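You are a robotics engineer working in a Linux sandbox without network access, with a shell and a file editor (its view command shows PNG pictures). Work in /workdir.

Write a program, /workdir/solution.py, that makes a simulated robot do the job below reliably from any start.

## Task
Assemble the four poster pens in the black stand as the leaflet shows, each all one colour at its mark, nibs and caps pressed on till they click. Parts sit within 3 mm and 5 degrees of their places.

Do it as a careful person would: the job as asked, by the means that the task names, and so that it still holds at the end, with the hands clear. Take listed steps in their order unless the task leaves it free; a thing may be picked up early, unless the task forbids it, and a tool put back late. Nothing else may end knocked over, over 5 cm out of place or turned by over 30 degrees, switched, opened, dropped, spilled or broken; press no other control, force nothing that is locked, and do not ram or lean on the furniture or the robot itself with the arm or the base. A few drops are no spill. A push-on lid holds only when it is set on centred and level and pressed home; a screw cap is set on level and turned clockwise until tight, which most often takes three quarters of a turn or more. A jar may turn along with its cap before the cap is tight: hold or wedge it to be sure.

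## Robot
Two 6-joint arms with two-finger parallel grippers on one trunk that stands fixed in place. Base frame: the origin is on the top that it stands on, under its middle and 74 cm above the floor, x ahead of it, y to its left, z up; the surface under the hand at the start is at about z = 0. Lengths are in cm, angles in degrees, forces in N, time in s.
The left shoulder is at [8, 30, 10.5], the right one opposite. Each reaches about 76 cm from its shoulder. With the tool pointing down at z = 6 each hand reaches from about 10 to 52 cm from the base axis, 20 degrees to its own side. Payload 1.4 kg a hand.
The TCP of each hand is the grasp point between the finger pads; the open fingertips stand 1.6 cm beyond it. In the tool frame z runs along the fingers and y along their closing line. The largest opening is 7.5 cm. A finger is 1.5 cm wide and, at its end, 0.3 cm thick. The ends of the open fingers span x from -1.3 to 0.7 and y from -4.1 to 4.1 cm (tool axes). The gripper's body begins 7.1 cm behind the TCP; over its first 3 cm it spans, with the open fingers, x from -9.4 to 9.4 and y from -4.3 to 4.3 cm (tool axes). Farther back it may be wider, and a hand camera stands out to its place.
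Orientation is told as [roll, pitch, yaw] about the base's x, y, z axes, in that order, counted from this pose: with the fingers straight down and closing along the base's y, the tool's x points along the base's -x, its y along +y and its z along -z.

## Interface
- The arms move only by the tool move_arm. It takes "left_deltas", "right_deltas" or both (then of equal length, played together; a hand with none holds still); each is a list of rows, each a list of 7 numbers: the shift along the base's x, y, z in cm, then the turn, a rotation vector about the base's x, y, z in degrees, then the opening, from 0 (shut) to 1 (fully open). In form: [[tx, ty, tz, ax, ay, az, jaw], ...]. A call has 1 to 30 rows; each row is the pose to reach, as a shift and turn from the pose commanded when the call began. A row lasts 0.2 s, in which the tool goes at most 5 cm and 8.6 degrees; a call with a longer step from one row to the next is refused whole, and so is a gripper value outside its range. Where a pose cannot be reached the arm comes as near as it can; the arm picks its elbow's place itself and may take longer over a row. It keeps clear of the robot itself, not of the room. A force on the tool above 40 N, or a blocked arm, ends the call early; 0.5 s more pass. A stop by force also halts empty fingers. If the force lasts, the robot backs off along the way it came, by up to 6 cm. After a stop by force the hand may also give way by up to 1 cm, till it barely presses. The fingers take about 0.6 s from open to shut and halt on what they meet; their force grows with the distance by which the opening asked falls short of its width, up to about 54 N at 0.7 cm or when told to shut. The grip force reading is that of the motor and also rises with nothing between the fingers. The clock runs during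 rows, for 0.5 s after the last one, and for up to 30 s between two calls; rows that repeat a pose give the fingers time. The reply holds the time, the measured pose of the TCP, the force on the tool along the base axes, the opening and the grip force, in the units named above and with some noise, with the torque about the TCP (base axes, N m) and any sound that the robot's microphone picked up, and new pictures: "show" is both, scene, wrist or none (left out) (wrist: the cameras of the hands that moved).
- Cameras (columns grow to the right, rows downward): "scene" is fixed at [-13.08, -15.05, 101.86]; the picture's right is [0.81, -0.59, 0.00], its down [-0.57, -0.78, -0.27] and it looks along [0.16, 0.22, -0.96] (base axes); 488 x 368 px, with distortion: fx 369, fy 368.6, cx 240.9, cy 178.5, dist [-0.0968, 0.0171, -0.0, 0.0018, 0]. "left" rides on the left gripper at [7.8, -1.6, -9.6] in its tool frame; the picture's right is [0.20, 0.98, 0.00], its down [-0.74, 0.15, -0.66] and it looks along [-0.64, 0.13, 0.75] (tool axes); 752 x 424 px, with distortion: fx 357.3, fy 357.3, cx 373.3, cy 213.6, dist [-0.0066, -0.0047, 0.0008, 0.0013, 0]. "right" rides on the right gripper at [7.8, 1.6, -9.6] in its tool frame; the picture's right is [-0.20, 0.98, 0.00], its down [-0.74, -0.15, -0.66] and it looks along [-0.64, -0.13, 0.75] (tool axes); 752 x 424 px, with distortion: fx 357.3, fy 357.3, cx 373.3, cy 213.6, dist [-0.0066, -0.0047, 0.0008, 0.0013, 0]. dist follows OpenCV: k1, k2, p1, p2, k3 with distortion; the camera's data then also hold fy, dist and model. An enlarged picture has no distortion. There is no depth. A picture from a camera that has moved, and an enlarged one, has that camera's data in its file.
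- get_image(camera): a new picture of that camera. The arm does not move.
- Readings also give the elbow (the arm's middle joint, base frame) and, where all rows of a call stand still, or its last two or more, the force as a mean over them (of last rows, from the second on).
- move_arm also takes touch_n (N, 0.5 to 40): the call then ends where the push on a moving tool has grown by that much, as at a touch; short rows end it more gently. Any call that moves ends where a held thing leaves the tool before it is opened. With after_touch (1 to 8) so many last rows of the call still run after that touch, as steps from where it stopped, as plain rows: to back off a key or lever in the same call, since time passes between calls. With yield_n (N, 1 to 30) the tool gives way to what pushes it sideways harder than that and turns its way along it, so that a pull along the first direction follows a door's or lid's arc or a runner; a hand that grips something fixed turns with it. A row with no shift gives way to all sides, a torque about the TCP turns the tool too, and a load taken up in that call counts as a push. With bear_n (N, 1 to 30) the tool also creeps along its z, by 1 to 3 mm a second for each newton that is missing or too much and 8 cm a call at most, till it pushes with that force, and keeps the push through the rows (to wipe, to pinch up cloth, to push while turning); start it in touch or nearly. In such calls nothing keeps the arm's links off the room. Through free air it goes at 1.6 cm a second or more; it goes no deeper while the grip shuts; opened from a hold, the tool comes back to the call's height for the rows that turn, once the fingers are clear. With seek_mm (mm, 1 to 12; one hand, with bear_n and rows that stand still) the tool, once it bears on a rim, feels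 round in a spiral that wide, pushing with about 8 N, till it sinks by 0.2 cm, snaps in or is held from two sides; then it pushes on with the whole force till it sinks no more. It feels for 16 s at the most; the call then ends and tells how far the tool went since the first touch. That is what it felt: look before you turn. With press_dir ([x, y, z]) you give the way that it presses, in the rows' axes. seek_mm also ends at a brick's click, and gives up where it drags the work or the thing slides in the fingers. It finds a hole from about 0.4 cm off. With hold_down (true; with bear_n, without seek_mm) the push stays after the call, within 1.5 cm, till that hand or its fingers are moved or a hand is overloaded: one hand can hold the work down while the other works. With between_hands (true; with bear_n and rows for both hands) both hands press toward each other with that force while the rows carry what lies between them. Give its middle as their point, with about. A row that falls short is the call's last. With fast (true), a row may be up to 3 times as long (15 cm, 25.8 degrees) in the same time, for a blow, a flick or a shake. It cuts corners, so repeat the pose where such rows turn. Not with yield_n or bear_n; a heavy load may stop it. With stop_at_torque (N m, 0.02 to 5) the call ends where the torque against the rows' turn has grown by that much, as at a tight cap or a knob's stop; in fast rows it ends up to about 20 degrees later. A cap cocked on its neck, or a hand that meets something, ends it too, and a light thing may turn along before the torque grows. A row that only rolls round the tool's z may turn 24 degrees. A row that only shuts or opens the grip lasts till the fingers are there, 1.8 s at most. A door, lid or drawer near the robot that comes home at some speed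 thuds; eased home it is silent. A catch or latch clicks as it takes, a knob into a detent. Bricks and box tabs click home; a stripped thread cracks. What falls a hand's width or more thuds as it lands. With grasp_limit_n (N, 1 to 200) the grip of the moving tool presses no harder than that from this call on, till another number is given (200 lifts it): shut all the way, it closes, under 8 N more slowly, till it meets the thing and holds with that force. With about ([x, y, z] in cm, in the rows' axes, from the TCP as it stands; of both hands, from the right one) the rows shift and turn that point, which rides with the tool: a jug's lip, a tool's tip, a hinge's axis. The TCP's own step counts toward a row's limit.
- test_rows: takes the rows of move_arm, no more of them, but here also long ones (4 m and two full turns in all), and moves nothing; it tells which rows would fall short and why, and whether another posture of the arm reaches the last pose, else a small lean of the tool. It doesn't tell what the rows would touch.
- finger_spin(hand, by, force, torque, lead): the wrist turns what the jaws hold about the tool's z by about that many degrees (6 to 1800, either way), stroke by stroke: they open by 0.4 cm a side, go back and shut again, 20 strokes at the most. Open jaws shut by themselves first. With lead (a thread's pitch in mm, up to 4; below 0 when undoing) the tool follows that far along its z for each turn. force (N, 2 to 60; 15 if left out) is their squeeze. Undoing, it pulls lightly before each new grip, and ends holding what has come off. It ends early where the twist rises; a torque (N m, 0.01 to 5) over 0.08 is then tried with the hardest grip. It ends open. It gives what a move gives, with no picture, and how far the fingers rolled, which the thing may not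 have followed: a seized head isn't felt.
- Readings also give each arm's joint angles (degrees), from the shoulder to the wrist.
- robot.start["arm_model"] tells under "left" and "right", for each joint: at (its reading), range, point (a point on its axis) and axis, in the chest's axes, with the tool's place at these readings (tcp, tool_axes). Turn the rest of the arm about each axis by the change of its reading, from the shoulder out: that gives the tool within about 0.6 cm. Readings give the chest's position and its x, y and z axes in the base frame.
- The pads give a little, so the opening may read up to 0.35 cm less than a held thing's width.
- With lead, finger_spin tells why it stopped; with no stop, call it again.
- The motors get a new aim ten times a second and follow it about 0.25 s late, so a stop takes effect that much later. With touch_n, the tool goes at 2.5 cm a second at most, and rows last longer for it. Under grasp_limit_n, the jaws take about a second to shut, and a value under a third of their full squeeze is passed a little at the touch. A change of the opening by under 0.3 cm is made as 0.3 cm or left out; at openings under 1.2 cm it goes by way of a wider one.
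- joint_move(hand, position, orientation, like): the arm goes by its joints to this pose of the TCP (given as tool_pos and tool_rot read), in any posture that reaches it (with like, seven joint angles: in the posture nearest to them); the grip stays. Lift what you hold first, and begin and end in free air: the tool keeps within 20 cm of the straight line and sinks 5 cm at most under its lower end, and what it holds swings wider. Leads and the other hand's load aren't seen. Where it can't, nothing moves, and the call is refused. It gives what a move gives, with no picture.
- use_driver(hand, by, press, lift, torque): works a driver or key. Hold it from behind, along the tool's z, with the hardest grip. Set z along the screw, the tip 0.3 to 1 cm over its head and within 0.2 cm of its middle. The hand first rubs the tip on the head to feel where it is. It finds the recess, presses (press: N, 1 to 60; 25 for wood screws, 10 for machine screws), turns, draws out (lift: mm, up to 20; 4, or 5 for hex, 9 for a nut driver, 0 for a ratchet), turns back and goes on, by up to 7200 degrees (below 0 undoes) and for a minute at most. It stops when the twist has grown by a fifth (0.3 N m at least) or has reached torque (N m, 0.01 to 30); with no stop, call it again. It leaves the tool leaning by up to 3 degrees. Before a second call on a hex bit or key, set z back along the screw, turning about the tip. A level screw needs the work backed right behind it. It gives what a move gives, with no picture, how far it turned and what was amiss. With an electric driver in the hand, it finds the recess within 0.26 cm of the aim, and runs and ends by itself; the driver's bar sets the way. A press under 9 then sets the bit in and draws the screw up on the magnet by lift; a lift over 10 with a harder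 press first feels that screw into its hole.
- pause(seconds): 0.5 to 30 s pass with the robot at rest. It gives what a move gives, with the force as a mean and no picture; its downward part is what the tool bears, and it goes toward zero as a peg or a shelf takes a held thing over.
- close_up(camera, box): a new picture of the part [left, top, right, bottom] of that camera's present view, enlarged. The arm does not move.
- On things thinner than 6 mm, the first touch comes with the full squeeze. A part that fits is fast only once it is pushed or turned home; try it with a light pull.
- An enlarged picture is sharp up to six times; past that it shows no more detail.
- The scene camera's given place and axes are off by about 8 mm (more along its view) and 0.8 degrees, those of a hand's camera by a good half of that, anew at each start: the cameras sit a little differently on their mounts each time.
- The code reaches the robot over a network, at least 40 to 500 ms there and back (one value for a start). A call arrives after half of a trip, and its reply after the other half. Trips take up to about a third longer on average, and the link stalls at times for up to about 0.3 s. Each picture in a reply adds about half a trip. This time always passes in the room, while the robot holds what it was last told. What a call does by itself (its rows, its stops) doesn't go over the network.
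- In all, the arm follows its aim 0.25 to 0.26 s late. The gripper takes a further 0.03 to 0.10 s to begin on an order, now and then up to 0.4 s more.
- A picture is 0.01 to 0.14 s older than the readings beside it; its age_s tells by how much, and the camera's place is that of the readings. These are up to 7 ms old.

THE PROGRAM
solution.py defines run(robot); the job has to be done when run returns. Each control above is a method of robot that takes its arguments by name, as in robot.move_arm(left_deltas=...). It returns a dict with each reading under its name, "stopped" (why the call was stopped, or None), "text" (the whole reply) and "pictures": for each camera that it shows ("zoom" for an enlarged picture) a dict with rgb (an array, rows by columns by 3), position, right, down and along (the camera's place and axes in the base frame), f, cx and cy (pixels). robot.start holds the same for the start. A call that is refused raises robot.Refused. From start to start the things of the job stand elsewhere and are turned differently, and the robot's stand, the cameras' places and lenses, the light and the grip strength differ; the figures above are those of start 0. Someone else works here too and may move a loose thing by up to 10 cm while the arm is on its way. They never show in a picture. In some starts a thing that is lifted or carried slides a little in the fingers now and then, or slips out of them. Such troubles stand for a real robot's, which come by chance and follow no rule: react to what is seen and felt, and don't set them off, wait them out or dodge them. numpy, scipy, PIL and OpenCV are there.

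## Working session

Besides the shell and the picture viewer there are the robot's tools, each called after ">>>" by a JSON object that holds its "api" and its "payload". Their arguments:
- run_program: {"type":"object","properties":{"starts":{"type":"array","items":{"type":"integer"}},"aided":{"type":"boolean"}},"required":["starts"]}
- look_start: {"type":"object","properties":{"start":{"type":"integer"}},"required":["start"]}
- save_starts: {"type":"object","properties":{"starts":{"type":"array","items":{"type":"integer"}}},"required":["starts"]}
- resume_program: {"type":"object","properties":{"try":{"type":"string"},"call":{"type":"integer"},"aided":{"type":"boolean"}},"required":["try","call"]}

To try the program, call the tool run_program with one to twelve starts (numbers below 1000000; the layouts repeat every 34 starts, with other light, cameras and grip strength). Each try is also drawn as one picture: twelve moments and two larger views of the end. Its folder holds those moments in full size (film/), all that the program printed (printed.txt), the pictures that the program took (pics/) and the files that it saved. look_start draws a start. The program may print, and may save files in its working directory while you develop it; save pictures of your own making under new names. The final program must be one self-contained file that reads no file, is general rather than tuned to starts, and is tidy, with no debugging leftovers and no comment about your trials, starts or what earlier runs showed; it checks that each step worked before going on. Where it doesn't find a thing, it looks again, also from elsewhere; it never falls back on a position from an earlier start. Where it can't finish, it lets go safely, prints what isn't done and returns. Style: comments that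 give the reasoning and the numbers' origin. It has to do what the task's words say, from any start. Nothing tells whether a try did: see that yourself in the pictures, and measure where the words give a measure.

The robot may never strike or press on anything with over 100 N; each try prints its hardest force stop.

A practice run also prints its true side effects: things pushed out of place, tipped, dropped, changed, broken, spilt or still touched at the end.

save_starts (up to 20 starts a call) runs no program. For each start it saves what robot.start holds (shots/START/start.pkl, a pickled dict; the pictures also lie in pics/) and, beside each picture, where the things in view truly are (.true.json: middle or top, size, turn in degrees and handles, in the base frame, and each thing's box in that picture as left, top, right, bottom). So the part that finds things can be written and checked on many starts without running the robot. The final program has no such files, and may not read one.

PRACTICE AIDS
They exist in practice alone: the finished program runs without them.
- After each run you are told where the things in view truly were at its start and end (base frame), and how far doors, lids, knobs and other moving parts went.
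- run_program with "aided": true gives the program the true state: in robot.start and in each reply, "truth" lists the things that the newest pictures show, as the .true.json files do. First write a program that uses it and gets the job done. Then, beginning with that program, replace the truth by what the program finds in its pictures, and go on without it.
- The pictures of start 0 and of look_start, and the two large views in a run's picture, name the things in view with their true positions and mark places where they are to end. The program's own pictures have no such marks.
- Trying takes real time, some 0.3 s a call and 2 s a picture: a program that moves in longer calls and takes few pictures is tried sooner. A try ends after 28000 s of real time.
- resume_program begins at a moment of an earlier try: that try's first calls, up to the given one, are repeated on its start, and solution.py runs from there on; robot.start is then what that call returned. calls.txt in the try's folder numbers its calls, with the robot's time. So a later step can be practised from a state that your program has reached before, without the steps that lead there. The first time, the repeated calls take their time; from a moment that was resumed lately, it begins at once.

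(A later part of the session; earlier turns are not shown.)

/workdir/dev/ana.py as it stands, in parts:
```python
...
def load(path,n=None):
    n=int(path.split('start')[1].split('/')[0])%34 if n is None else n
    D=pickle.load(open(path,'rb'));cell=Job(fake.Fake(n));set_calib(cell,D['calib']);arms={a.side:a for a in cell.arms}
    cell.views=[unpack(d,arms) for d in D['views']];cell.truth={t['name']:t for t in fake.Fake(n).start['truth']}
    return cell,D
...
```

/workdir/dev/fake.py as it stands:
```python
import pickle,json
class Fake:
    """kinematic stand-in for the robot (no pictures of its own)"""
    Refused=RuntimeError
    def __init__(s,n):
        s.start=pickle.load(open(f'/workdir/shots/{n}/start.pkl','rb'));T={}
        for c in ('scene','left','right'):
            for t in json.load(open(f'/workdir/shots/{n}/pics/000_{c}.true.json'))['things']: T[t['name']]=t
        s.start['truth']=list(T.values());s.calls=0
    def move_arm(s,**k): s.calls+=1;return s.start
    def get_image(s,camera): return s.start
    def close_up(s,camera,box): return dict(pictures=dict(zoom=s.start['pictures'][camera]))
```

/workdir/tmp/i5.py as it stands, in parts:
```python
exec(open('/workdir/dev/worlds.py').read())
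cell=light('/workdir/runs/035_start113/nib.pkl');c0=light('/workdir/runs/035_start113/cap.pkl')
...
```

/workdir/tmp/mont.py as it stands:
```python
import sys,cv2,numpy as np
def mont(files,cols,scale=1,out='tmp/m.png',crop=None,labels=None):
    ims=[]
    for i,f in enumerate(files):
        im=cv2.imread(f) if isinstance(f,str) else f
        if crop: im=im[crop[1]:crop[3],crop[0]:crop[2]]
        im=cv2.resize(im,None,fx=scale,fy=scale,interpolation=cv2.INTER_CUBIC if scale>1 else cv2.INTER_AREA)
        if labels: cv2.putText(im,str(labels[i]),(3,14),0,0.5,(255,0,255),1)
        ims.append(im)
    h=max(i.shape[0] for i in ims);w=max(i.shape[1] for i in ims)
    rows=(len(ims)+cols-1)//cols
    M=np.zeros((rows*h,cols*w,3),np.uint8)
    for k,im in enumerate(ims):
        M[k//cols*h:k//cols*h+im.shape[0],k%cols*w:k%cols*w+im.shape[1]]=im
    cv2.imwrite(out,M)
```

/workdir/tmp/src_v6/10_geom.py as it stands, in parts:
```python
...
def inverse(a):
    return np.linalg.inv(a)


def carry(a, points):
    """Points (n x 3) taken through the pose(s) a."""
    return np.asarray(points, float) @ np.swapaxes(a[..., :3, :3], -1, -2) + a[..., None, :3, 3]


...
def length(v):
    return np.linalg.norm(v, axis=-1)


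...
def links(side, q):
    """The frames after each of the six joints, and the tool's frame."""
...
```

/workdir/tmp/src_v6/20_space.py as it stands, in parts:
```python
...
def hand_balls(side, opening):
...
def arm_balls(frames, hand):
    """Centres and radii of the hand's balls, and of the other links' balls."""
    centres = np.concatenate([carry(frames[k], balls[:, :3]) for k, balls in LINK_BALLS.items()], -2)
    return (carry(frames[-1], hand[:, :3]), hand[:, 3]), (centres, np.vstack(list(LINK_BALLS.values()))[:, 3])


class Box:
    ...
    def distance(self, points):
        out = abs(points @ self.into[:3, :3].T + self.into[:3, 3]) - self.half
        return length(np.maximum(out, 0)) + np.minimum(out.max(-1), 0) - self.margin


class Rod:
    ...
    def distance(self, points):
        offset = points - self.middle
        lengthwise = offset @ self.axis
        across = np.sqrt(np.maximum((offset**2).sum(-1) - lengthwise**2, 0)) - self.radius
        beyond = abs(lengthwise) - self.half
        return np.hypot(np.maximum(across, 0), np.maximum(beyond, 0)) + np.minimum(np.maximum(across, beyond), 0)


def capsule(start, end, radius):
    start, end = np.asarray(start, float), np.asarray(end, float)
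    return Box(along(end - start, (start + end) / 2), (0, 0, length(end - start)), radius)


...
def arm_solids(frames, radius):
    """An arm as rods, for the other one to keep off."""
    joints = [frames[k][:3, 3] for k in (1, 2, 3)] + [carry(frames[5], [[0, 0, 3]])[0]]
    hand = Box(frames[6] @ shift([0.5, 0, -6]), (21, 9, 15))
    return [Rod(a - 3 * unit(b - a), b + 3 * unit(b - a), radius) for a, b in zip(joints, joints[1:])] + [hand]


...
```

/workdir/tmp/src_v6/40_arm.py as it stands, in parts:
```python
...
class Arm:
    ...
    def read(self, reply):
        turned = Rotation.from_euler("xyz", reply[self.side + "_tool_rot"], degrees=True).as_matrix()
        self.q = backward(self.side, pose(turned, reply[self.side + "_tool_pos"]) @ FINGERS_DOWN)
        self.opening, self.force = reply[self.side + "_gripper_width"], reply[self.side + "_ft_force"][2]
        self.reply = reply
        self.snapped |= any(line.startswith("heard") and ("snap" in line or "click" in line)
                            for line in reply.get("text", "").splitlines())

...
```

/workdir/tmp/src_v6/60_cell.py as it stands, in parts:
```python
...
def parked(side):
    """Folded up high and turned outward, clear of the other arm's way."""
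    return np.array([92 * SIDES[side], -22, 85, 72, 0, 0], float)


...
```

```bash
cd /workdir && grep -h "TEXT" runs/03[0-7]_*/log.txt | sed 's/[0-9.]\+/N/g' | cut -c1-110 | sort | uniq -c | sort -rn | head -20; grep -n "leant" runs/0[23]*/log.txt | cut -c1-150; cat > tmp/i6.py <<'E'
exec(open('/workdir/dev/ana.py').read())
D=pickle.load(open('/workdir/runs/036_start91/state.pkl','rb'))
for t in D['trace'][:26]: print(t[0],t[1].round(0),t[2].round(0),t[3],t[4],t[5])
print(D['calib']['arms'])
E
python3 tmp/i6.py; head -60 runs/036_start91/calls.txt | cut -c1-160
```

```text
   1710   TEXT head pan, tilt: [N, N]
    444   TEXT stopped in row N (right hand): the arm was blocked; the commanded pose is now the measured one
    408   TEXT heard: snap
      8   TEXT stopped in row N (left hand): the held thing left the tool; the commanded pose is now the measured one
      8   TEXT right hand out of reach, approached as far as the arm can: row N (row N: the arm would meet the other a
      6   TEXT heard: thud
      3   TEXT stopped in row N (right hand): the held thing left the tool; the commanded pose is now the measured one
      1   TEXT the right forearm leant on something, up to N N
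      1   TEXT left hand out of reach, approached as far as the arm can: row N (row N: the arm would meet the robot's 
runs/036_start91/log.txt:2:  TEXT the right forearm leant on something, up to 5 N
left [-0.  4. 97. 80. -0.  0.] [-0.  4. 97. 80. -0.  0.] 0 2.2 [0.4, -0.1, 0.0]
left [-0.  4. 97. 80. -0.  0.] [-0.  4. 97. 80. -0.  0.] 0 4.6 [0.5, -0.6, 0.0]
left [ 92. -22.  85.  72.   0.   0.] [ 92. -22.  85.  72.   0.   0.] 0 13.6 [0.9, 0.0, -0.7]
right [ 0. 26. 74. 82.  0. -0.] [ 0. 26. 74. 82.  0. -0.] 0 16.0 [0.5, 0.2, -0.5]
right [ 0. 26. 74. 82.  0. -0.] [ 0. 26. 74. 82.  0. -0.] 0 18.3 [0.2, 0.6, -0.1]
right [-92. -22.  85.  72.   0.   0.] [-92. -22.  86.  71.  -0.  -0.] 0 27.4 [0.7, 0.2, -1.5]
left [ 91. -19. 114.  73. -31. 102.] [ 91. -19. 114.  73. -31. 102.] 0 32.3 [0.0, -0.9, -1.4]
left [-54.  -2. 102.  72. -21.  64.] [-54.  -2. 102.  72. -21.  64.] 0 39.9 [0.3, 0.2, 0.1]
left [ -55.  -45.  134.   50.   14. -105.] [ -55.  -45.  134.   51.   13. -105.] 0 49.1 [0.3, 0.1, 0.8]
left [-86. -13. 120.  78.  58. -20.] [-85. -13. 120.  77.  58. -21.] 0 56.4 [0.7, 1.5, -1.4]
left [-75. -44. 131.  46.  32.  94.] [-75. -44. 131.  46.  32.  94.] 0 66.4 [0.5, -0.3, -1.2]
left [-74.   3.  92.  75.  37. -90.] [-74.   3.  92.  75.  37. -90.] 0 77.1 [0.4, 1.0, -0.7]
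left [-74.   3.  92.  75.  37. -90.] [-74.   3.  92.  75.  37. -90.] 0 78.1 [-0.8, 1.5, -0.7]
left [ 54. -16.  87.  73.   9. -21.] [ 53. -16.  86.  73.   9. -21.] 0 89.0 [-0.8, -1.1, -2.9]
left [ 92. -22.  85.  72.   0.   0.] [ 91. -22.  85.  72.   1.  -0.] 0 91.8 [0.1, 0.3, -0.8]
right [ 7.  4. 82. 71. 38. 11.] [ 7.  4. 83. 70. 37. 11.] 0 98.7 [-0.5, -0.1, 0.3]
right [38. 16. 85. 73. 53. 12.] [38. 15. 85. 73. 52. 12.] 0 101.6 [0.0, 0.0, 1.8]
right [  80.  -12.  120.   18.  -24. -103.] [  80.  -12.  120.   19.  -24. -103.] 0 110.5 [0.2, 0.9, -0.3]
right [ 89. -17. 142. -18. -40.  90.] [ 89. -17. 141. -17. -39.  89.] 0 122.0 [0.0, 1.9, 0.8]
right [ 73.  42.  41.  74. -14. 101.] [ 79.  21.  70.  37. -20.  96.] 0 129.0 [0.0, -3.5, -1.5]
right [ 73.  42.  41.  74. -14. 101.] [ 79.  21.  70.  37. -20.  96.] 3 130.1 [-0.4, -1.6, -1.4]
right [ 73.  42.  41.  74. -14. 101.] [ 79.  21.  70.  37. -20.  96.] 5 131.2 [-0.7, -2.4, -0.3]
left [ 92. -20.  80.  75.   0.   0.] [ 92. -20.  81.  74.   0.  -0.] 8 132.6 [0.6, -0.4, -1.2]
right [ 79.  22.  66.  40. -20.  96.] [ 79.  23.  67.  40. -20.  96.] 9 134.1 [-0.4, -2.1, -0.8]
right [ 75.  29.  62.  57. -21.  98.] [ 75.  29.  62.  56. -20.  98.] 9 136.3 [-1.0, -0.4, 0.0]
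right [ 54.  24.  55.  72.  19. -91.] [ 54.  25.  55.  72.  19. -90.] 10 148.1 [0.2, 0.6, 1.3]
{'left': (array([ 0.07,  0.48,  0.21, -2.57, -2.19, -1.7 ]), array([[ 1.  , -0.  , -0.02, -0.66],
       [-0.  ,  1.  , -0.  ,  0.6 ],
       [ 0.02,  0.  ,  1.  , -0.01],
       [ 0.  ,  0.  ,  0.  ,  1.  ]]), array([[ 0.2 , -0.74, -0.64,  7.15],
       [ 0.98,  0.15,  0.13, -1.84],
       [ 0.  , -0.66,  0.75, -9.81],
       [ 0.  ,  0.  ,  0.  ,  1.  ]]), array([[ 0.2 , -0.74, -0.64,  7.18],
       [ 0.98,  0.15,  0.13, -1.86],
       [-0.  , -0.65,  0.76, -9.82],
       [ 0.  ,  0.  ,  0.  ,  1.  ]])), 'right': (array([ 0.59,  1.22, -0.6 ,  0.78, -3.43, -1.45]), array([[ 1.  , -0.  , -0.02,  0.27],
       [-0.  ,  1.  , -0.  ,  0.49],
       [ 0.02,  0.  ,  1.  , -0.17],
       [ 0.  ,  0.  ,  0.  ,  1.  ]]), array([[-0.2 , -0.74, -0.64,  7.65],
       [ 0.98, -0.15, -0.13,  1.65],
       [-0.  , -0.65,  0.76, -9.48],
       [ 0.  ,  0.  ,  0.  ,  1.  ]]), array([[-0.2 , -0.74, -0.64,  7.65],
       [ 0.98, -0.15, -0.13,  1.65],
       [ 0.  , -0.65,  0.76, -9.57],
       [ 0.  ,  0.  ,  0.  ,  1.  ]]))}
1 0.2 s get_image
2 2.2 s move_arm
3 2.5 s get_image
4 4.6 s move_arm
5 5.0 s get_image
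6 5.5 s close_up
7 13.6 s move_arm
8 14.0 s get_image
9 16.0 s move_arm
10 16.3 s get_image
11 18.3 s move_arm
12 18.7 s get_image
13 19.3 s close_up
14 27.4 s move_arm
15 32.3 s move_arm
16 32.6 s get_image
17 39.9 s move_arm
18 40.2 s get_image
19 40.9 s close_up
20 49.1 s move_arm
21 49.4 s get_image
22 50.1 s close_up
23 56.4 s move_arm
24 56.8 s get_image
25 57.5 s close_up
26 66.4 s move_arm
27 66.8 s get_image
28 67.6 s close_up
29 77.1 s move_arm
30 78.1 s move_arm
31 78.5 s get_image
32 79.2 s close_up
33 89.0 s move_arm
34 91.8 s move_arm
35 98.7 s move_arm
36 101.6 s move_arm
37 102.0 s get_image
38 102.6 s close_up
39 110.5 s move_arm
40 110.9 s get_image
41 111.5 s close_up
42 122.0 s move_arm
43 122.3 s get_image
44 122.9 s close_up
45 129.0 s move_arm
46 130.1 s move_arm
47 131.2 s move_arm
48 132.6 s move_arm
49 134.1 s move_arm
50 136.3 s move_arm
51 137.4 s joint_move
52 137.7 s get_image
53 138.4 s close_up
54 148.1 s move_arm
55 149.3 s move_arm
56 149.8 s get_image
57 150.5 s close_up
58 158.6 s move_arm
59 158.9 s get_image
60 166.5 s move_arm
```

```bash
cd /workdir && grep -n "^STOP" runs/03[0-7]_*/log.txt | grep "meet" | sed 's/right hand out of reach, approached as far as the arm can//' | cut -c1-220; cat > tmp/i7.py <<'E'
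exec(open('/workdir/dev/worlds.py').read())
import re
for f in sorted(glob.glob('/workdir/runs/0[23]*/log.txt')):
    L=open(f).read().split('\n')
    idx=[i for i,l in enumerate(L) if l.startswith('STOP') and 'meet the other' in l]
    if not idx: continue
    try: D=pickle.load(open(f.replace('log.txt','state.pkl'),'rb'))
    except Exception: continue
    T=[t for t in D['trace'] if len(t)>3]
    seen=set()
    for k,t in enumerate(T):
        if abs((t[1]-t[2])).max()>6 and any(0<=i-t[3]<=3 for i in idx):
            side=t[0];o='left' if side=='right' else 'right'
            if tuple(t[2].round()) in seen: continue
            seen.add(tuple(t[2].round()))
            oq=next((u[2] for u in T[k::-1] if u[0]==o),parked(o))
            fr=links(o,oq);me=links(side,t[2]);hand,arm=arm_balls(me,hand_balls(side,1.5))
            j=[fr[i][:3,3] for i in (1,2,3)]
            out=[]
            for nm_,(c,r) in (('hand',hand),('links',arm)):
                old=min((s.distance(c)-r).min() for s in arm_solids(fr,7.2))
                d=[capsule(a,b,0).distance(c)-r for a,b in zip(j,j[1:])];i=np.argmin(np.min(d,0))
                out.append((nm_,round(old,1),round(np.min(d),1),round(float(length(c[i]-j[1])-r[i]),1),carry(inverse(me[6]),c[i:i+1])[0].round(1),carry(inverse(fr[1]),c[i:i+1])[0].round(1)))
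            print(f[14:26],side,t[2].round(),oq.round(),*out,sep='\n    ')
E
python3 tmp/i7.py | sed 's/np.float64//g' | head -90
```

```text
runs/030_start40/log.txt:9:STOP [': row 22 (row 22: the arm would meet the other arm; short by 1.6 cm and 5.0 degrees)'] None [ 80.23  38.28  30.93  74.74 -21.21 106.45]
runs/030_start43/log.txt:2:STOP [': row 13 (row 13: the arm would meet the other arm; short by 1.9 cm and 3.0 degrees)'] None [ 81.62 -19.44 111.9   15.13 -25.9   96.47]
runs/030_start43/log.txt:501:STOP ["left hand out of reach, approached as far as the arm can: row 1 (row 1: the arm would meet the robot's body; short by 0.5 cm and 1.0 degrees)"] None [ -2.18 -19.83 148.98  63.66 -19.14
runs/032_start108/log.txt:2:STOP [': row 8 (row 8: the arm would meet the other arm; short by 2.0 cm and 4.0 degrees)'] None [ 94.45 -26.25 113.09  58.55 -38.22 -22.83]
runs/032_start108/log.txt:4:STOP [': row 1 (row 1: the arm would meet the other arm; short by 1.9 cm and 5.0 degrees)'] None [ 94.45 -26.25 113.09  58.55 -38.22 -22.83]
runs/032_start108/log.txt:6:STOP [': row 1 (row 1: the arm would meet the other arm; short by 2.0 cm and 5.0 degrees)'] None [ 94.45 -26.25 113.09  58.55 -38.22 -22.83]
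runs/036_start91/log.txt:3:STOP [': row 11 (row 11: the arm would meet the other arm; short by 1.3 cm and 3.0 degrees)'] None [ 73.39  41.73  41.07  74.04 -13.63 100.62]
runs/036_start91/log.txt:5:STOP [': row 1 (row 1: the arm would meet the other arm; short by 1.8 cm and 6.0 degrees)'] None [ 73.39  41.73  41.07  74.04 -13.63 100.62]
runs/036_start91/log.txt:7:STOP [': row 1 (row 1: the arm would meet the other arm; short by 1.8 cm and 6.0 degrees)'] None [ 73.39  41.73  41.07  74.04 -13.63 100.62]
030_start43/
    right
    [75. 21. 58.  8. -1. 93.]
    [ 92. -22.  85.  72.   0.   0.]
    ('hand', (3.3), (10.5), 11.1, array([-8.3,  3.3, -7.3]), array([ 1.4, -9.3, 34.4]))
    ('links', (11.8), (19.4), 19.4, array([ -4.2,  -3. , -21. ]), array([-9.9, -8.8, 45.2]))
032_start108
    right
    [ 71.  12.  55.  48.   8. -80.]
    [ 92. -22.  86.  72.  -0.   0.]
    ('hand', (2.3), (9.8), 9.8, array([ 0.6, -0.9,  1.6]), array([-1. , -8.5, 31.2]))
    ('links', (16.9), (24.1), 24.1, array([ -5.5,   6.4, -16.6]), array([ -8.2, -11.3,  50.3]))
036_start91/
    right
    [ 79.  21.  70.  37. -20.  96.]
    [ 91. -22.  85.  72.   1.  -0.]
    ('hand', (0.9), (8.3), 8.7, array([-8.3, -3.3, -7.3]), array([-2.7, -9.1, 23.6]))
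    ('links', (1.7), (9.0), 9.0, array([ -3.7,  -6.5, -16.6]), array([-4.6, -8.7, 34.3]))
```

```bash
cd /workdir; ls; ls src dev; wc -l src/*.py; cat dev/mk.sh; cat dev/full.py | head -50; ls runs | tail -30
```

```text
__pycache__
dev
pics
runs
shots
solution.py
src
start0
tmp
dev:
ana.py
base.py
blk.py
blob.py
brief.sh
chk.py
common.py
e1.py
e2.py
e3.py
e4.py
e5.py
e6.py
e7.py
e8.py
e9.py
ed.py
fake.py
full.py
mk.sh
off.py
res.py
shots.py
sv.py
tr.sh
worlds.py

src:
10_geom.py
20_space.py
30_view.py
35_colour.py
40_arm.py
45_calib.py
50_parts.py
55_find.py
60_cell.py
70_grips.py
80_job.py
   162 src/10_geom.py
   220 src/20_space.py
   194 src/30_view.py
   182 src/35_colour.py
   153 src/40_arm.py
   105 src/45_calib.py
   152 src/50_parts.py
   240 src/55_find.py
   383 src/60_cell.py
   270 src/70_grips.py
   547 src/80_job.py
  2608 total
#!/bin/bash
cd /workdir; cat src/*.py dev/common.py "$@" > solution.py; python3 -m py_compile solution.py
def run(robot):
    import time
    job=Job(robot)
    try: job.work();job.finish()
    except Exception: note(traceback.format_exc());print(LOG[-1][-300:])
    print('troubles',sum('TROUBLE' in l for l in LOG),'blocked',LOG.count('blocked'),'cpu %d'%time.process_time(),'MB',__import__('resource').getrusage(0).ru_maxrss>>10)
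    dump(job)
034_start44
034_start46
034_start47
034_start49
034_start50
034_start51
035_start113
035_start68
035_start69
035_start71
035_start73
035_start76
035_start83
035_start87
036_start88
036_start90
036_start91
036_start92
036_start93
036_start94
036_start96
036_start97
037_start100
037_start101
037_start111
037_start150
037_start176
037_start197
037_start98
037_start99
```

```bash
cd /workdir; cat src/10_geom.py src/20_space.py
```

```text
import contextlib
import dataclasses
import functools
import itertools

import cv2
import numpy as np
from scipy.optimize import least_squares
from scipy.spatial import KDTree
from scipy.spatial.transform import Rotation

# ------------------------------------------------------------------------------------------------
# Poses (4 x 4 matrices; cm and degrees throughout)
# ------------------------------------------------------------------------------------------------

X, Y, Z = np.eye(3)


def pose(rotation=np.eye(3), place=(0, 0, 0)):
    rotation, place = np.asarray(rotation, float), np.asarray(place, float)
    out = np.zeros(np.broadcast_shapes(rotation.shape[:-2], place.shape[:-1]) + (4, 4))
    out[..., :3, :3], out[..., :3, 3], out[..., 3, 3] = rotation, place, 1
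    return out


def shift(place):
    return pose(place=place)


def turn(axis, degrees):
    """Pose(s) turned about the coordinate axis 0, 1 or 2."""
    angle = np.radians(degrees)
    out = np.zeros(np.shape(angle) + (4, 4)) + np.eye(4)
    i, j = (axis + 1) % 3, (axis + 2) % 3
    out[..., i, i] = out[..., j, j] = np.cos(angle)
    out[..., j, i], out[..., i, j] = np.sin(angle), -np.sin(angle)
    return out


def inverse(a):
    return np.linalg.inv(a)


def carry(a, points):
    """Points (n x 3) taken through the pose(s) a."""
    return np.asarray(points, float) @ np.swapaxes(a[..., :3, :3], -1, -2) + a[..., None, :3, 3]


def twist(six):
    """The pose of a shift and a rotation vector."""
    six = np.asarray(six, float)
    return pose(Rotation.from_rotvec(six[..., 3:], degrees=True).as_matrix(), six[..., :3])


def untwist(a):
    return np.concatenate([a[..., :3, 3], Rotation.from_matrix(a[..., :3, :3]).as_rotvec(degrees=True)], -1)


def step_between(a, b):
    """Shift and turn, both in base axes, that lead from pose a to pose b."""
    return untwist(pose(b[..., :3, :3] @ np.swapaxes(a[..., :3, :3], -1, -2), b[..., :3, 3] - a[..., :3, 3]))


def stepped(a, six):
    """The pose a after such a shift and turn."""
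    move = twist(six)
    return pose(move[..., :3, :3] @ a[..., :3, :3], a[..., :3, 3] + move[..., :3, 3])


def length(v):
    return np.linalg.norm(v, axis=-1)


def unit(v):
    return v / np.maximum(length(v), 1e-12)[..., None]


def angle_between(u, v):
    return np.degrees(np.arccos(np.clip((unit(u) * unit(v)).sum(-1), -1, 1)))


def along(axis, place):
    """A pose at place whose z is the given axis and whose y is level."""
    axis = unit(np.asarray(axis, float))
    heading = np.degrees(np.arctan2(axis[..., 1], axis[..., 0]))
    return shift(place) @ turn(2, heading) @ turn(1, angle_between(axis, Z))


def grid(*axes):
    return np.stack(np.meshgrid(*axes, indexing="ij"), -1).reshape(-1, len(axes)).astype(float)


# ------------------------------------------------------------------------------------------------
# The arms' kinematics. Lengths and ranges are those of robot.start["arm_model"], with the joints
# counted alike for both arms: heading, shoulder, elbow, wrist pitch, wrist side tilt, roll.
# ------------------------------------------------------------------------------------------------

SIDES = {"left": 1, "right": -1}
FINGERS_DOWN = pose(np.diag([-1.0, 1.0, -1.0]))
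UPPER_ARM, FOREARM, WRIST = 26.4, np.hypot(24.5, 6.0), 7.4
FOREARM_BEND = np.degrees(np.arctan2(6.0, 24.5))
WRIST_TO_TCP = np.array([4.4, 0, 16.63])
# The wrist's side tilt stays 10 degrees short of its range, where it is singular; the heading keeps
# the arms off what is behind the robot.
JOINT_RANGE = np.array([[-125, 125], [-60, 100], [25, 175], [-88, 88], [-78, 78], [-118, 118]], float)
# Servo stiffness in N cm per degree: 80 and 10 N m/rad, measured by pressing on the table.
STIFFNESS = np.radians([8000, 8000, 8000, 1000, 1000, 1000])
# What the links bend beyond the reading, in degrees per N cm, measured with the hand cameras.
GIVE = np.array([3, 3, 3, 35, 40, 40]) * 1e-4


def links(side, q):
    """The frames after each of the six joints, and the tool's frame."""
    q = np.asarray(q, float)
    heading = shift([6, 30 * SIDES[side], 10.5]) @ turn(2, q[..., 0])
    shoulder = heading @ shift([2, 0, 0]) @ turn(1, q[..., 1])
    elbow = shoulder @ shift([0, 0, UPPER_ARM]) @ turn(1, q[..., 2] - FOREARM_BEND)
    pitch = elbow @ shift([0, 0, FOREARM]) @ turn(1, q[..., 3] + FOREARM_BEND - 180)
    tilt = pitch @ shift([0, 0, -WRIST]) @ turn(0, q[..., 4])
    roll = tilt @ turn(2, q[..., 5])
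    return heading, shoulder, elbow, pitch, tilt, roll, roll @ FINGERS_DOWN @ shift(WRIST_TO_TCP)


def forward(side, q):
    return links(side, q)[-1]


def backward(side, tool):
    """Joint angles for the tool pose(s); NaN where it is out of reach."""
    wrist = tool[..., :3, 3] - tool[..., :3, :3] @ WRIST_TO_TCP - [6, 30 * SIDES[side], 10.5]
    heading = np.degrees(np.arctan2(wrist[..., 1], wrist[..., 0]))
    m = turn(2, -heading) @ tool @ FINGERS_DOWN
    pitch = np.arctan2(m[..., 0, 2], m[..., 2, 2]) + np.pi
    out = np.hypot(wrist[..., 0], wrist[..., 1]) - 2 - WRIST * np.sin(pitch)
    up = wrist[..., 2] - WRIST * np.cos(pitch)
    cosine = (out**2 + up**2 - UPPER_ARM**2 - FOREARM**2) / (2 * UPPER_ARM * FOREARM)
    bend = np.arccos(np.where(abs(cosine) < 1, cosine, np.nan))
    shoulder = np.arctan2(out, up) - np.arctan2(FOREARM * np.sin(bend), UPPER_ARM + FOREARM * np.cos(bend))
    elbow = bend + np.radians(FOREARM_BEND)
    angles = [np.radians(heading), shoulder, elbow, pitch - shoulder - elbow,
              -np.arcsin(np.clip(m[..., 1, 2], -1, 1)), np.arctan2(m[..., 1, 0], m[..., 1, 1])]
    return np.degrees(np.stack(angles, -1))


def joint_room(q):
    """Degrees left to the nearest end of a joint's range, or till the wrist is 5 cm from the first
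    joint's axis, where the arm is singular too (a degree of the shoulder moves it half a centimetre)."""
    out = 2 + np.sin(np.radians(np.cumsum(q[..., 1:4], -1) - [0, FOREARM_BEND, 0])) @ [UPPER_ARM, FOREARM, WRIST]
    return np.nan_to_num(np.minimum(np.minimum(q - JOINT_RANGE[:, 0], JOINT_RANGE[:, 1] - q).min(-1), 2 * (out - 5)), nan=-99)


def torques(frames, point, force):
    """The joint torques (N cm) with which the arm exerts this force at this point."""
    return np.stack([(f[..., :3, axis] * np.cross(point - f[..., :3, 3], force)).sum(-1)
                     for f, axis in zip(frames, (2, 1, 1, 1, 0, 2))], -1)


def sag(q):
    """How far the joints give under the hand's weight (about 12 N, 6 cm past the wrist), unread."""
    frames = links("left", q)
    return -GIVE * torques(frames, carry(frames[5], [[0, 0, -6]])[..., 0, :], 12 * Z)


# ------------------------------------------------------------------------------------------------
# Clearance and path planning. The arm is a cloud of balls (x, y, z, radius); the room is boxes and
# rods with a signed distance. The hand's shape was measured in pictures of it from the side.
# ------------------------------------------------------------------------------------------------

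FINGER_FRONT = 0.6  # tool x of the fingers' straight edge, on the camera's side
FINGER_Z = np.array([1.6, 1.45, 1.0, 0.0, -1.0, -1.5, -2.0, -3.0, -4.0, -5.0, -5.3, -6.2])
FINGER_BACK = np.array([-0.65, -0.8, -1.2, -2.05, -3.0, -3.45, -3.9, -4.95, -6.3, -8.7, -9.5, -9.5])
FINGER_THICK = np.array([0.2, 0.29, 0.38, 0.55, 0.72, 0.88, 1.09, 1.5, 1.91, 2.32, 2.45, 2.45])
FINGERTIP, FULL_OPENING = np.array([0, 0, 1.6]), 7.5
HAND_TRAVEL = np.array([0.7, 0.7, 0.6, 0.45, 0.35, 0.22])  # the most, in cm for a degree of each joint


def finger_at(z):
    """Back edge and thickness of a finger at the tool's z."""
    return np.interp(-z, -FINGER_Z, FINGER_BACK), np.interp(-z, -FINGER_Z, FINGER_THICK)


def ball_chain(start, end, radius, count):
    return np.c_[np.linspace(start, end, count), np.full(count, radius)]


def hand_balls(side, opening):
    balls = []
    for z in (1.6, 1.0, 0.3, -0.5, -1.4, -2.3, -3.2, -4.2, -5.2, -6.2):
        back, thick = finger_at(z)
        across = np.linspace(back, FINGER_FRONT, int((FINGER_FRONT - back) / (0.9 if z > -2 else 1.6)) + 2)
        depths = (0, thick) if z > -4.5 else (thick,)
        balls += [(x, s * (opening / 2 + d), z, 0) for x in across for s in (-1, 1) for d in depths]
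    rail = np.c_[grid([-8.3, -6.3, -4.4, -2.5, -0.8], [-3.3, -1.1, 1.1, 3.3], [-7.3]), np.full(20, 1.2)]
    camera = np.array([8.7, -1.8 * SIDES[side], -10.8])
    return np.vstack([balls, rail, ball_chain([-4.4, 0, -10], [-4.4, 0, -19], 3.1, 5),
                      ball_chain([-8, 0, -9.5], [-8, 0, -10], 2.0, 1),
                      ball_chain([-1, 0, -12.4], camera, 0.9, 7), ball_chain(camera, camera, 2.0, 1)])


LINK_BALLS = {1: ball_chain([0, 0, 13], [0, 0, UPPER_ARM], 3.6, 5),
              2: np.vstack([ball_chain([-4, 0, 0], [0, 0, FOREARM], 3.6, 8), [[-1, 0, 0, 5.5]]]),
              3: np.array([[6.5, 0, -WRIST, 3.6], [3, 0, -3, 3.6]])}


def arm_balls(frames, hand):
    """Centres and radii of the hand's balls, and of the other links' balls."""
    centres = np.concatenate([carry(frames[k], balls[:, :3]) for k, balls in LINK_BALLS.items()], -2)
    return (carry(frames[-1], hand[:, :3]), hand[:, 3]), (centres, np.vstack(list(LINK_BALLS.values()))[:, 3])


class Box:
    colour = None

    def __init__(self, middle, size, margin=0.0):
        self.pose, self.into, self.half, self.margin = middle, inverse(middle), np.asarray(size) / 2, margin
        self.middle, self.span = middle[:3, 3], length(self.half) + margin

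    def distance(self, points):
        out = abs(points @ self.into[:3, :3].T + self.into[:3, 3]) - self.half
        return length(np.maximum(out, 0)) + np.minimum(out.max(-1), 0) - self.margin


class Rod:
    """A cylinder with flat ends."""

    def __init__(self, start, end, radius, colour=None):
        start, end = np.asarray(start, float), np.asarray(end, float)
        self.middle, self.axis, self.half = (start + end) / 2, unit(end - start), length(end - start) / 2
        self.radius, self.span, self.colour = radius, np.hypot(self.half, radius), colour

    def distance(self, points):
        offset = points - self.middle
        lengthwise = offset @ self.axis
        across = np.sqrt(np.maximum((offset**2).sum(-1) - lengthwise**2, 0)) - self.radius
        beyond = abs(lengthwise) - self.half
        return np.hypot(np.maximum(across, 0), np.maximum(beyond, 0)) + np.minimum(np.maximum(across, beyond), 0)


def capsule(start, end, radius):
    start, end = np.asarray(start, float), np.asarray(end, float)
    return Box(along(end - start, (start + end) / 2), (0, 0, length(end - start)), radius)


def robot_body():
    """The mast, which leans back, and the arms' feet."""
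    solids = [Rod([0, 0, 0], [0, 0, 9], 5.0), Rod([0, 0, 8], [-22, 0, 85], 2.4)]
    for y in (30, -30):
        solids += [Box(shift([5.6, y, 0.2]), (8, 20.5, 0.6)), Rod([6, y, 0], [6, y, 14], 4.2)]
    return solids


def arm_solids(frames, radius):
    """An arm as rods, for the other one to keep off."""
    joints = [frames[k][:3, 3] for k in (1, 2, 3)] + [carry(frames[5], [[0, 0, 3]])[0]]
    hand = Box(frames[6] @ shift([0.5, 0, -6]), (21, 9, 15))
    return [Rod(a - 3 * unit(b - a), b + 3 * unit(b - a), radius) for a, b in zip(joints, joints[1:])] + [hand]


# Where the robot refuses to go, judging by its readings (mapped with test_rows): round the mast and
# the feet, and round the upper arm in that one's frame.
BARRED = [Box(shift([-0.3, 0, 0]), (6, 6, 14), 2.6), capsule([0, 0, 8], [-22, 0, 85], 2.3)]
BARRED += [solid for y in (30, -30) for solid in (Box(shift([5.6, y, 0]), (6.2, 18.6, 10), 1.2), capsule([6, y, 0], [6, y, 11], 4.4))]
BARRED_ARM = [capsule([0, 0, -0.5], [0, 0, UPPER_ARM], 4.4), capsule([0, -3.7, 0], [0, 3.7, 0], 2.3)]


def least_gap(centres, radii, solids, room):
    """For each cloud of balls: its distance from the solids, where that is less than room."""
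    centres, room = centres.astype(np.float32), room.copy()
    low, high = centres.min(1) - radii.max(), centres.max(1) + radii.max()
    for solid in solids:
        near = length(solid.middle - np.clip(solid.middle, low, high)) < solid.span + room
        if near.any():
            room[near] = np.minimum(room[near], (solid.distance(centres[near]) - radii).min(1))
    return room


class Space:
    """Clearance of one arm, with a given opening and what it holds, among fixed solids."""

    FAR = 3.0  # more clearance than this is of no interest

    def __init__(self, arm, opening, solids, barred, loaded):
        self.arm, self.solids, self.barred, self.loaded = arm, solids, barred, loaded
        self.bare = hand_balls(arm.side, opening)
        self.hand = np.vstack([self.bare, arm.part.shape.balls(arm.held)]) if loaded else self.bare

    def gaps(self, q, fingertips=True):
        """For each posture: its distances from the things and from the barred room."""
        q = np.atleast_2d(q)
        room = np.full((len(q), 2), -9.0)
        valid = np.flatnonzero(self.arm.room(q) > 0)
        hand = self.hand if fingertips else self.hand[self.hand[:, 2] < -1.5]
        for first in range(0, len(valid), 200):
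            chunk = valid[first:first + 200]
            room[chunk] = np.c_[self.from_things(q[chunk], hand), self.from_barred(q[chunk])]
        return room

    def clearance(self, q, fingertips=True):
        return self.gaps(q, fingertips).min(1)

    def from_things(self, q, hand):
        room = np.full(len(q), self.FAR)
        for centres, radii in arm_balls(self.arm.true_links(q), hand):
            room = least_gap(centres, radii, self.solids, np.minimum(room, (centres[..., 2] - radii).min(1)))
        return room

    def from_barred(self, q):
        """The barred room has its own margin, so the distance from it counts double."""
        frames = links(self.arm.side, q)
        hand, arm = arm_balls(frames, self.bare)
        room = least_gap(carry(inverse(frames[1]), hand[0]), hand[1], BARRED_ARM, np.full(len(q), self.FAR / 2))
        room = least_gap(*hand, BARRED + self.barred, least_gap(*arm, BARRED[:2] + self.barred, room))
        for refused in self.arm.refused:
            room = np.minimum(room, length((q - refused) * HAND_TRAVEL) - 1.5)
        return 2 * room

    def sweep(self, a, b):
        """Joint poses from a to b, about a centimetre of the hand's travel apart."""
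        travel = length((b - a) * HAND_TRAVEL)
        return np.linspace(a, b, int(travel) + 2)

    def path(self, start, goal, random):
        """Way points from start to goal by two random trees, or None."""
        ends = np.array([start, goal])
        end_room = self.gaps(ends)

        def free(a, b):
            # 1.5 cm covers the arm's lag at speed; near a tight end, that end's clearance has to do.
            q = self.sweep(a, b)
            apart = abs(q[:, None] - ends).max(-1, keepdims=True)
            need = np.minimum(1.5, (end_room - 0.1 + 0.08 * np.maximum(apart - 2, 0)).min(1))
            return all((self.gaps(q[k::4]) >= need[k::4]).all() for k in range(min(4, len(q))))

        def branch(tree, k):
            return [] if k < 0 else branch(tree, tree[k][1]) + [tree[k][0]]

        way = [start, goal] if free(start, goal) else None
        trees = [[(start, -1)], [(goal, -1)]]
        for count in range(0 if way else 500):
            mine, other = trees[count % 2], trees[1 - count % 2]
            # Most ways lead over the things, so the samples lean towards a raised, bent-back arm.
            aim = ends[count % 2] + random.uniform(0, 1) * (ends[1 - count % 2] - ends[count % 2])
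            aim = aim + ([0, -6, -14, -14, 0, 0] + random.normal(size=6) * 12) * random.uniform(0.3, 1.5 + count / 100)
            aim = np.clip(aim, JOINT_RANGE[:, 0] + 2, JOINT_RANGE[:, 1] - 2)
            k = int(np.argmin([length(node - aim) for node, _ in mine]))
            aim = mine[k][0] + (aim - mine[k][0]) * min(1, random.uniform(10, 60) / length(aim - mine[k][0]))
            if count % 6 > 3 and count > 40:  # out of a tight spot only short steps lead, each to where there is more room
                k = max(random.integers(len(mine), size=2))
                steps = mine[k][0] + random.normal(size=(40, 6)) * random.uniform(1.5, 7)
                aim = steps[self.clearance(steps).argmax()]
            if not free(mine[k][0], aim):
                continue
            mine.append((aim, k))
            j = int(np.argmin([length(node - aim) for node, _ in other]))
            if free(aim, other[j][0]):
                way = branch(mine, len(mine) - 1) + branch(other, j)[::-1]
                way = way[::-1] if count % 2 else way
                break
        k = 0
        while way and k < len(way) - 2:
            if free(way[k], way[k + 2]):
                del way[k + 1]
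            else:
                k += 1
        return self.lowered(way, free) if way and self.loaded else way

    def lowered(self, way, free):
        """The way pulled taut and down: the lower a part is when it drops, the less far it bounces."""
        way = np.vstack([self.sweep(a, b)[:-1:8] for a, b in zip(way, way[1:])] + way[-1:])
        level = self.arm.true_tool(way[[0, -1]])[:, 2, 3].max()

        def worth(three):
            return -length(np.diff(three, axis=0) * HAND_TRAVEL).sum() - 0.5 * max(self.arm.true_tool(three[1])[2, 3], level)

        for _, k in itertools.product(range(6), range(1, len(way) - 1)):
            taut = (way[k - 1] + way[k + 1]) / 2
            sunk = [self.arm.joints_for(shift(-3 * Z) @ self.arm.true_tool(q)) for q in (taut, way[k])]
            for new in (sunk[0], taut, sunk[1]):
                if worth([way[k - 1], new, way[k + 1]]) > worth(way[k - 1:k + 2]) + 0.1 and free(way[k - 1], new) and free(new, way[k + 1]):
                    way[k] = new
                    break
        return list(way)
```

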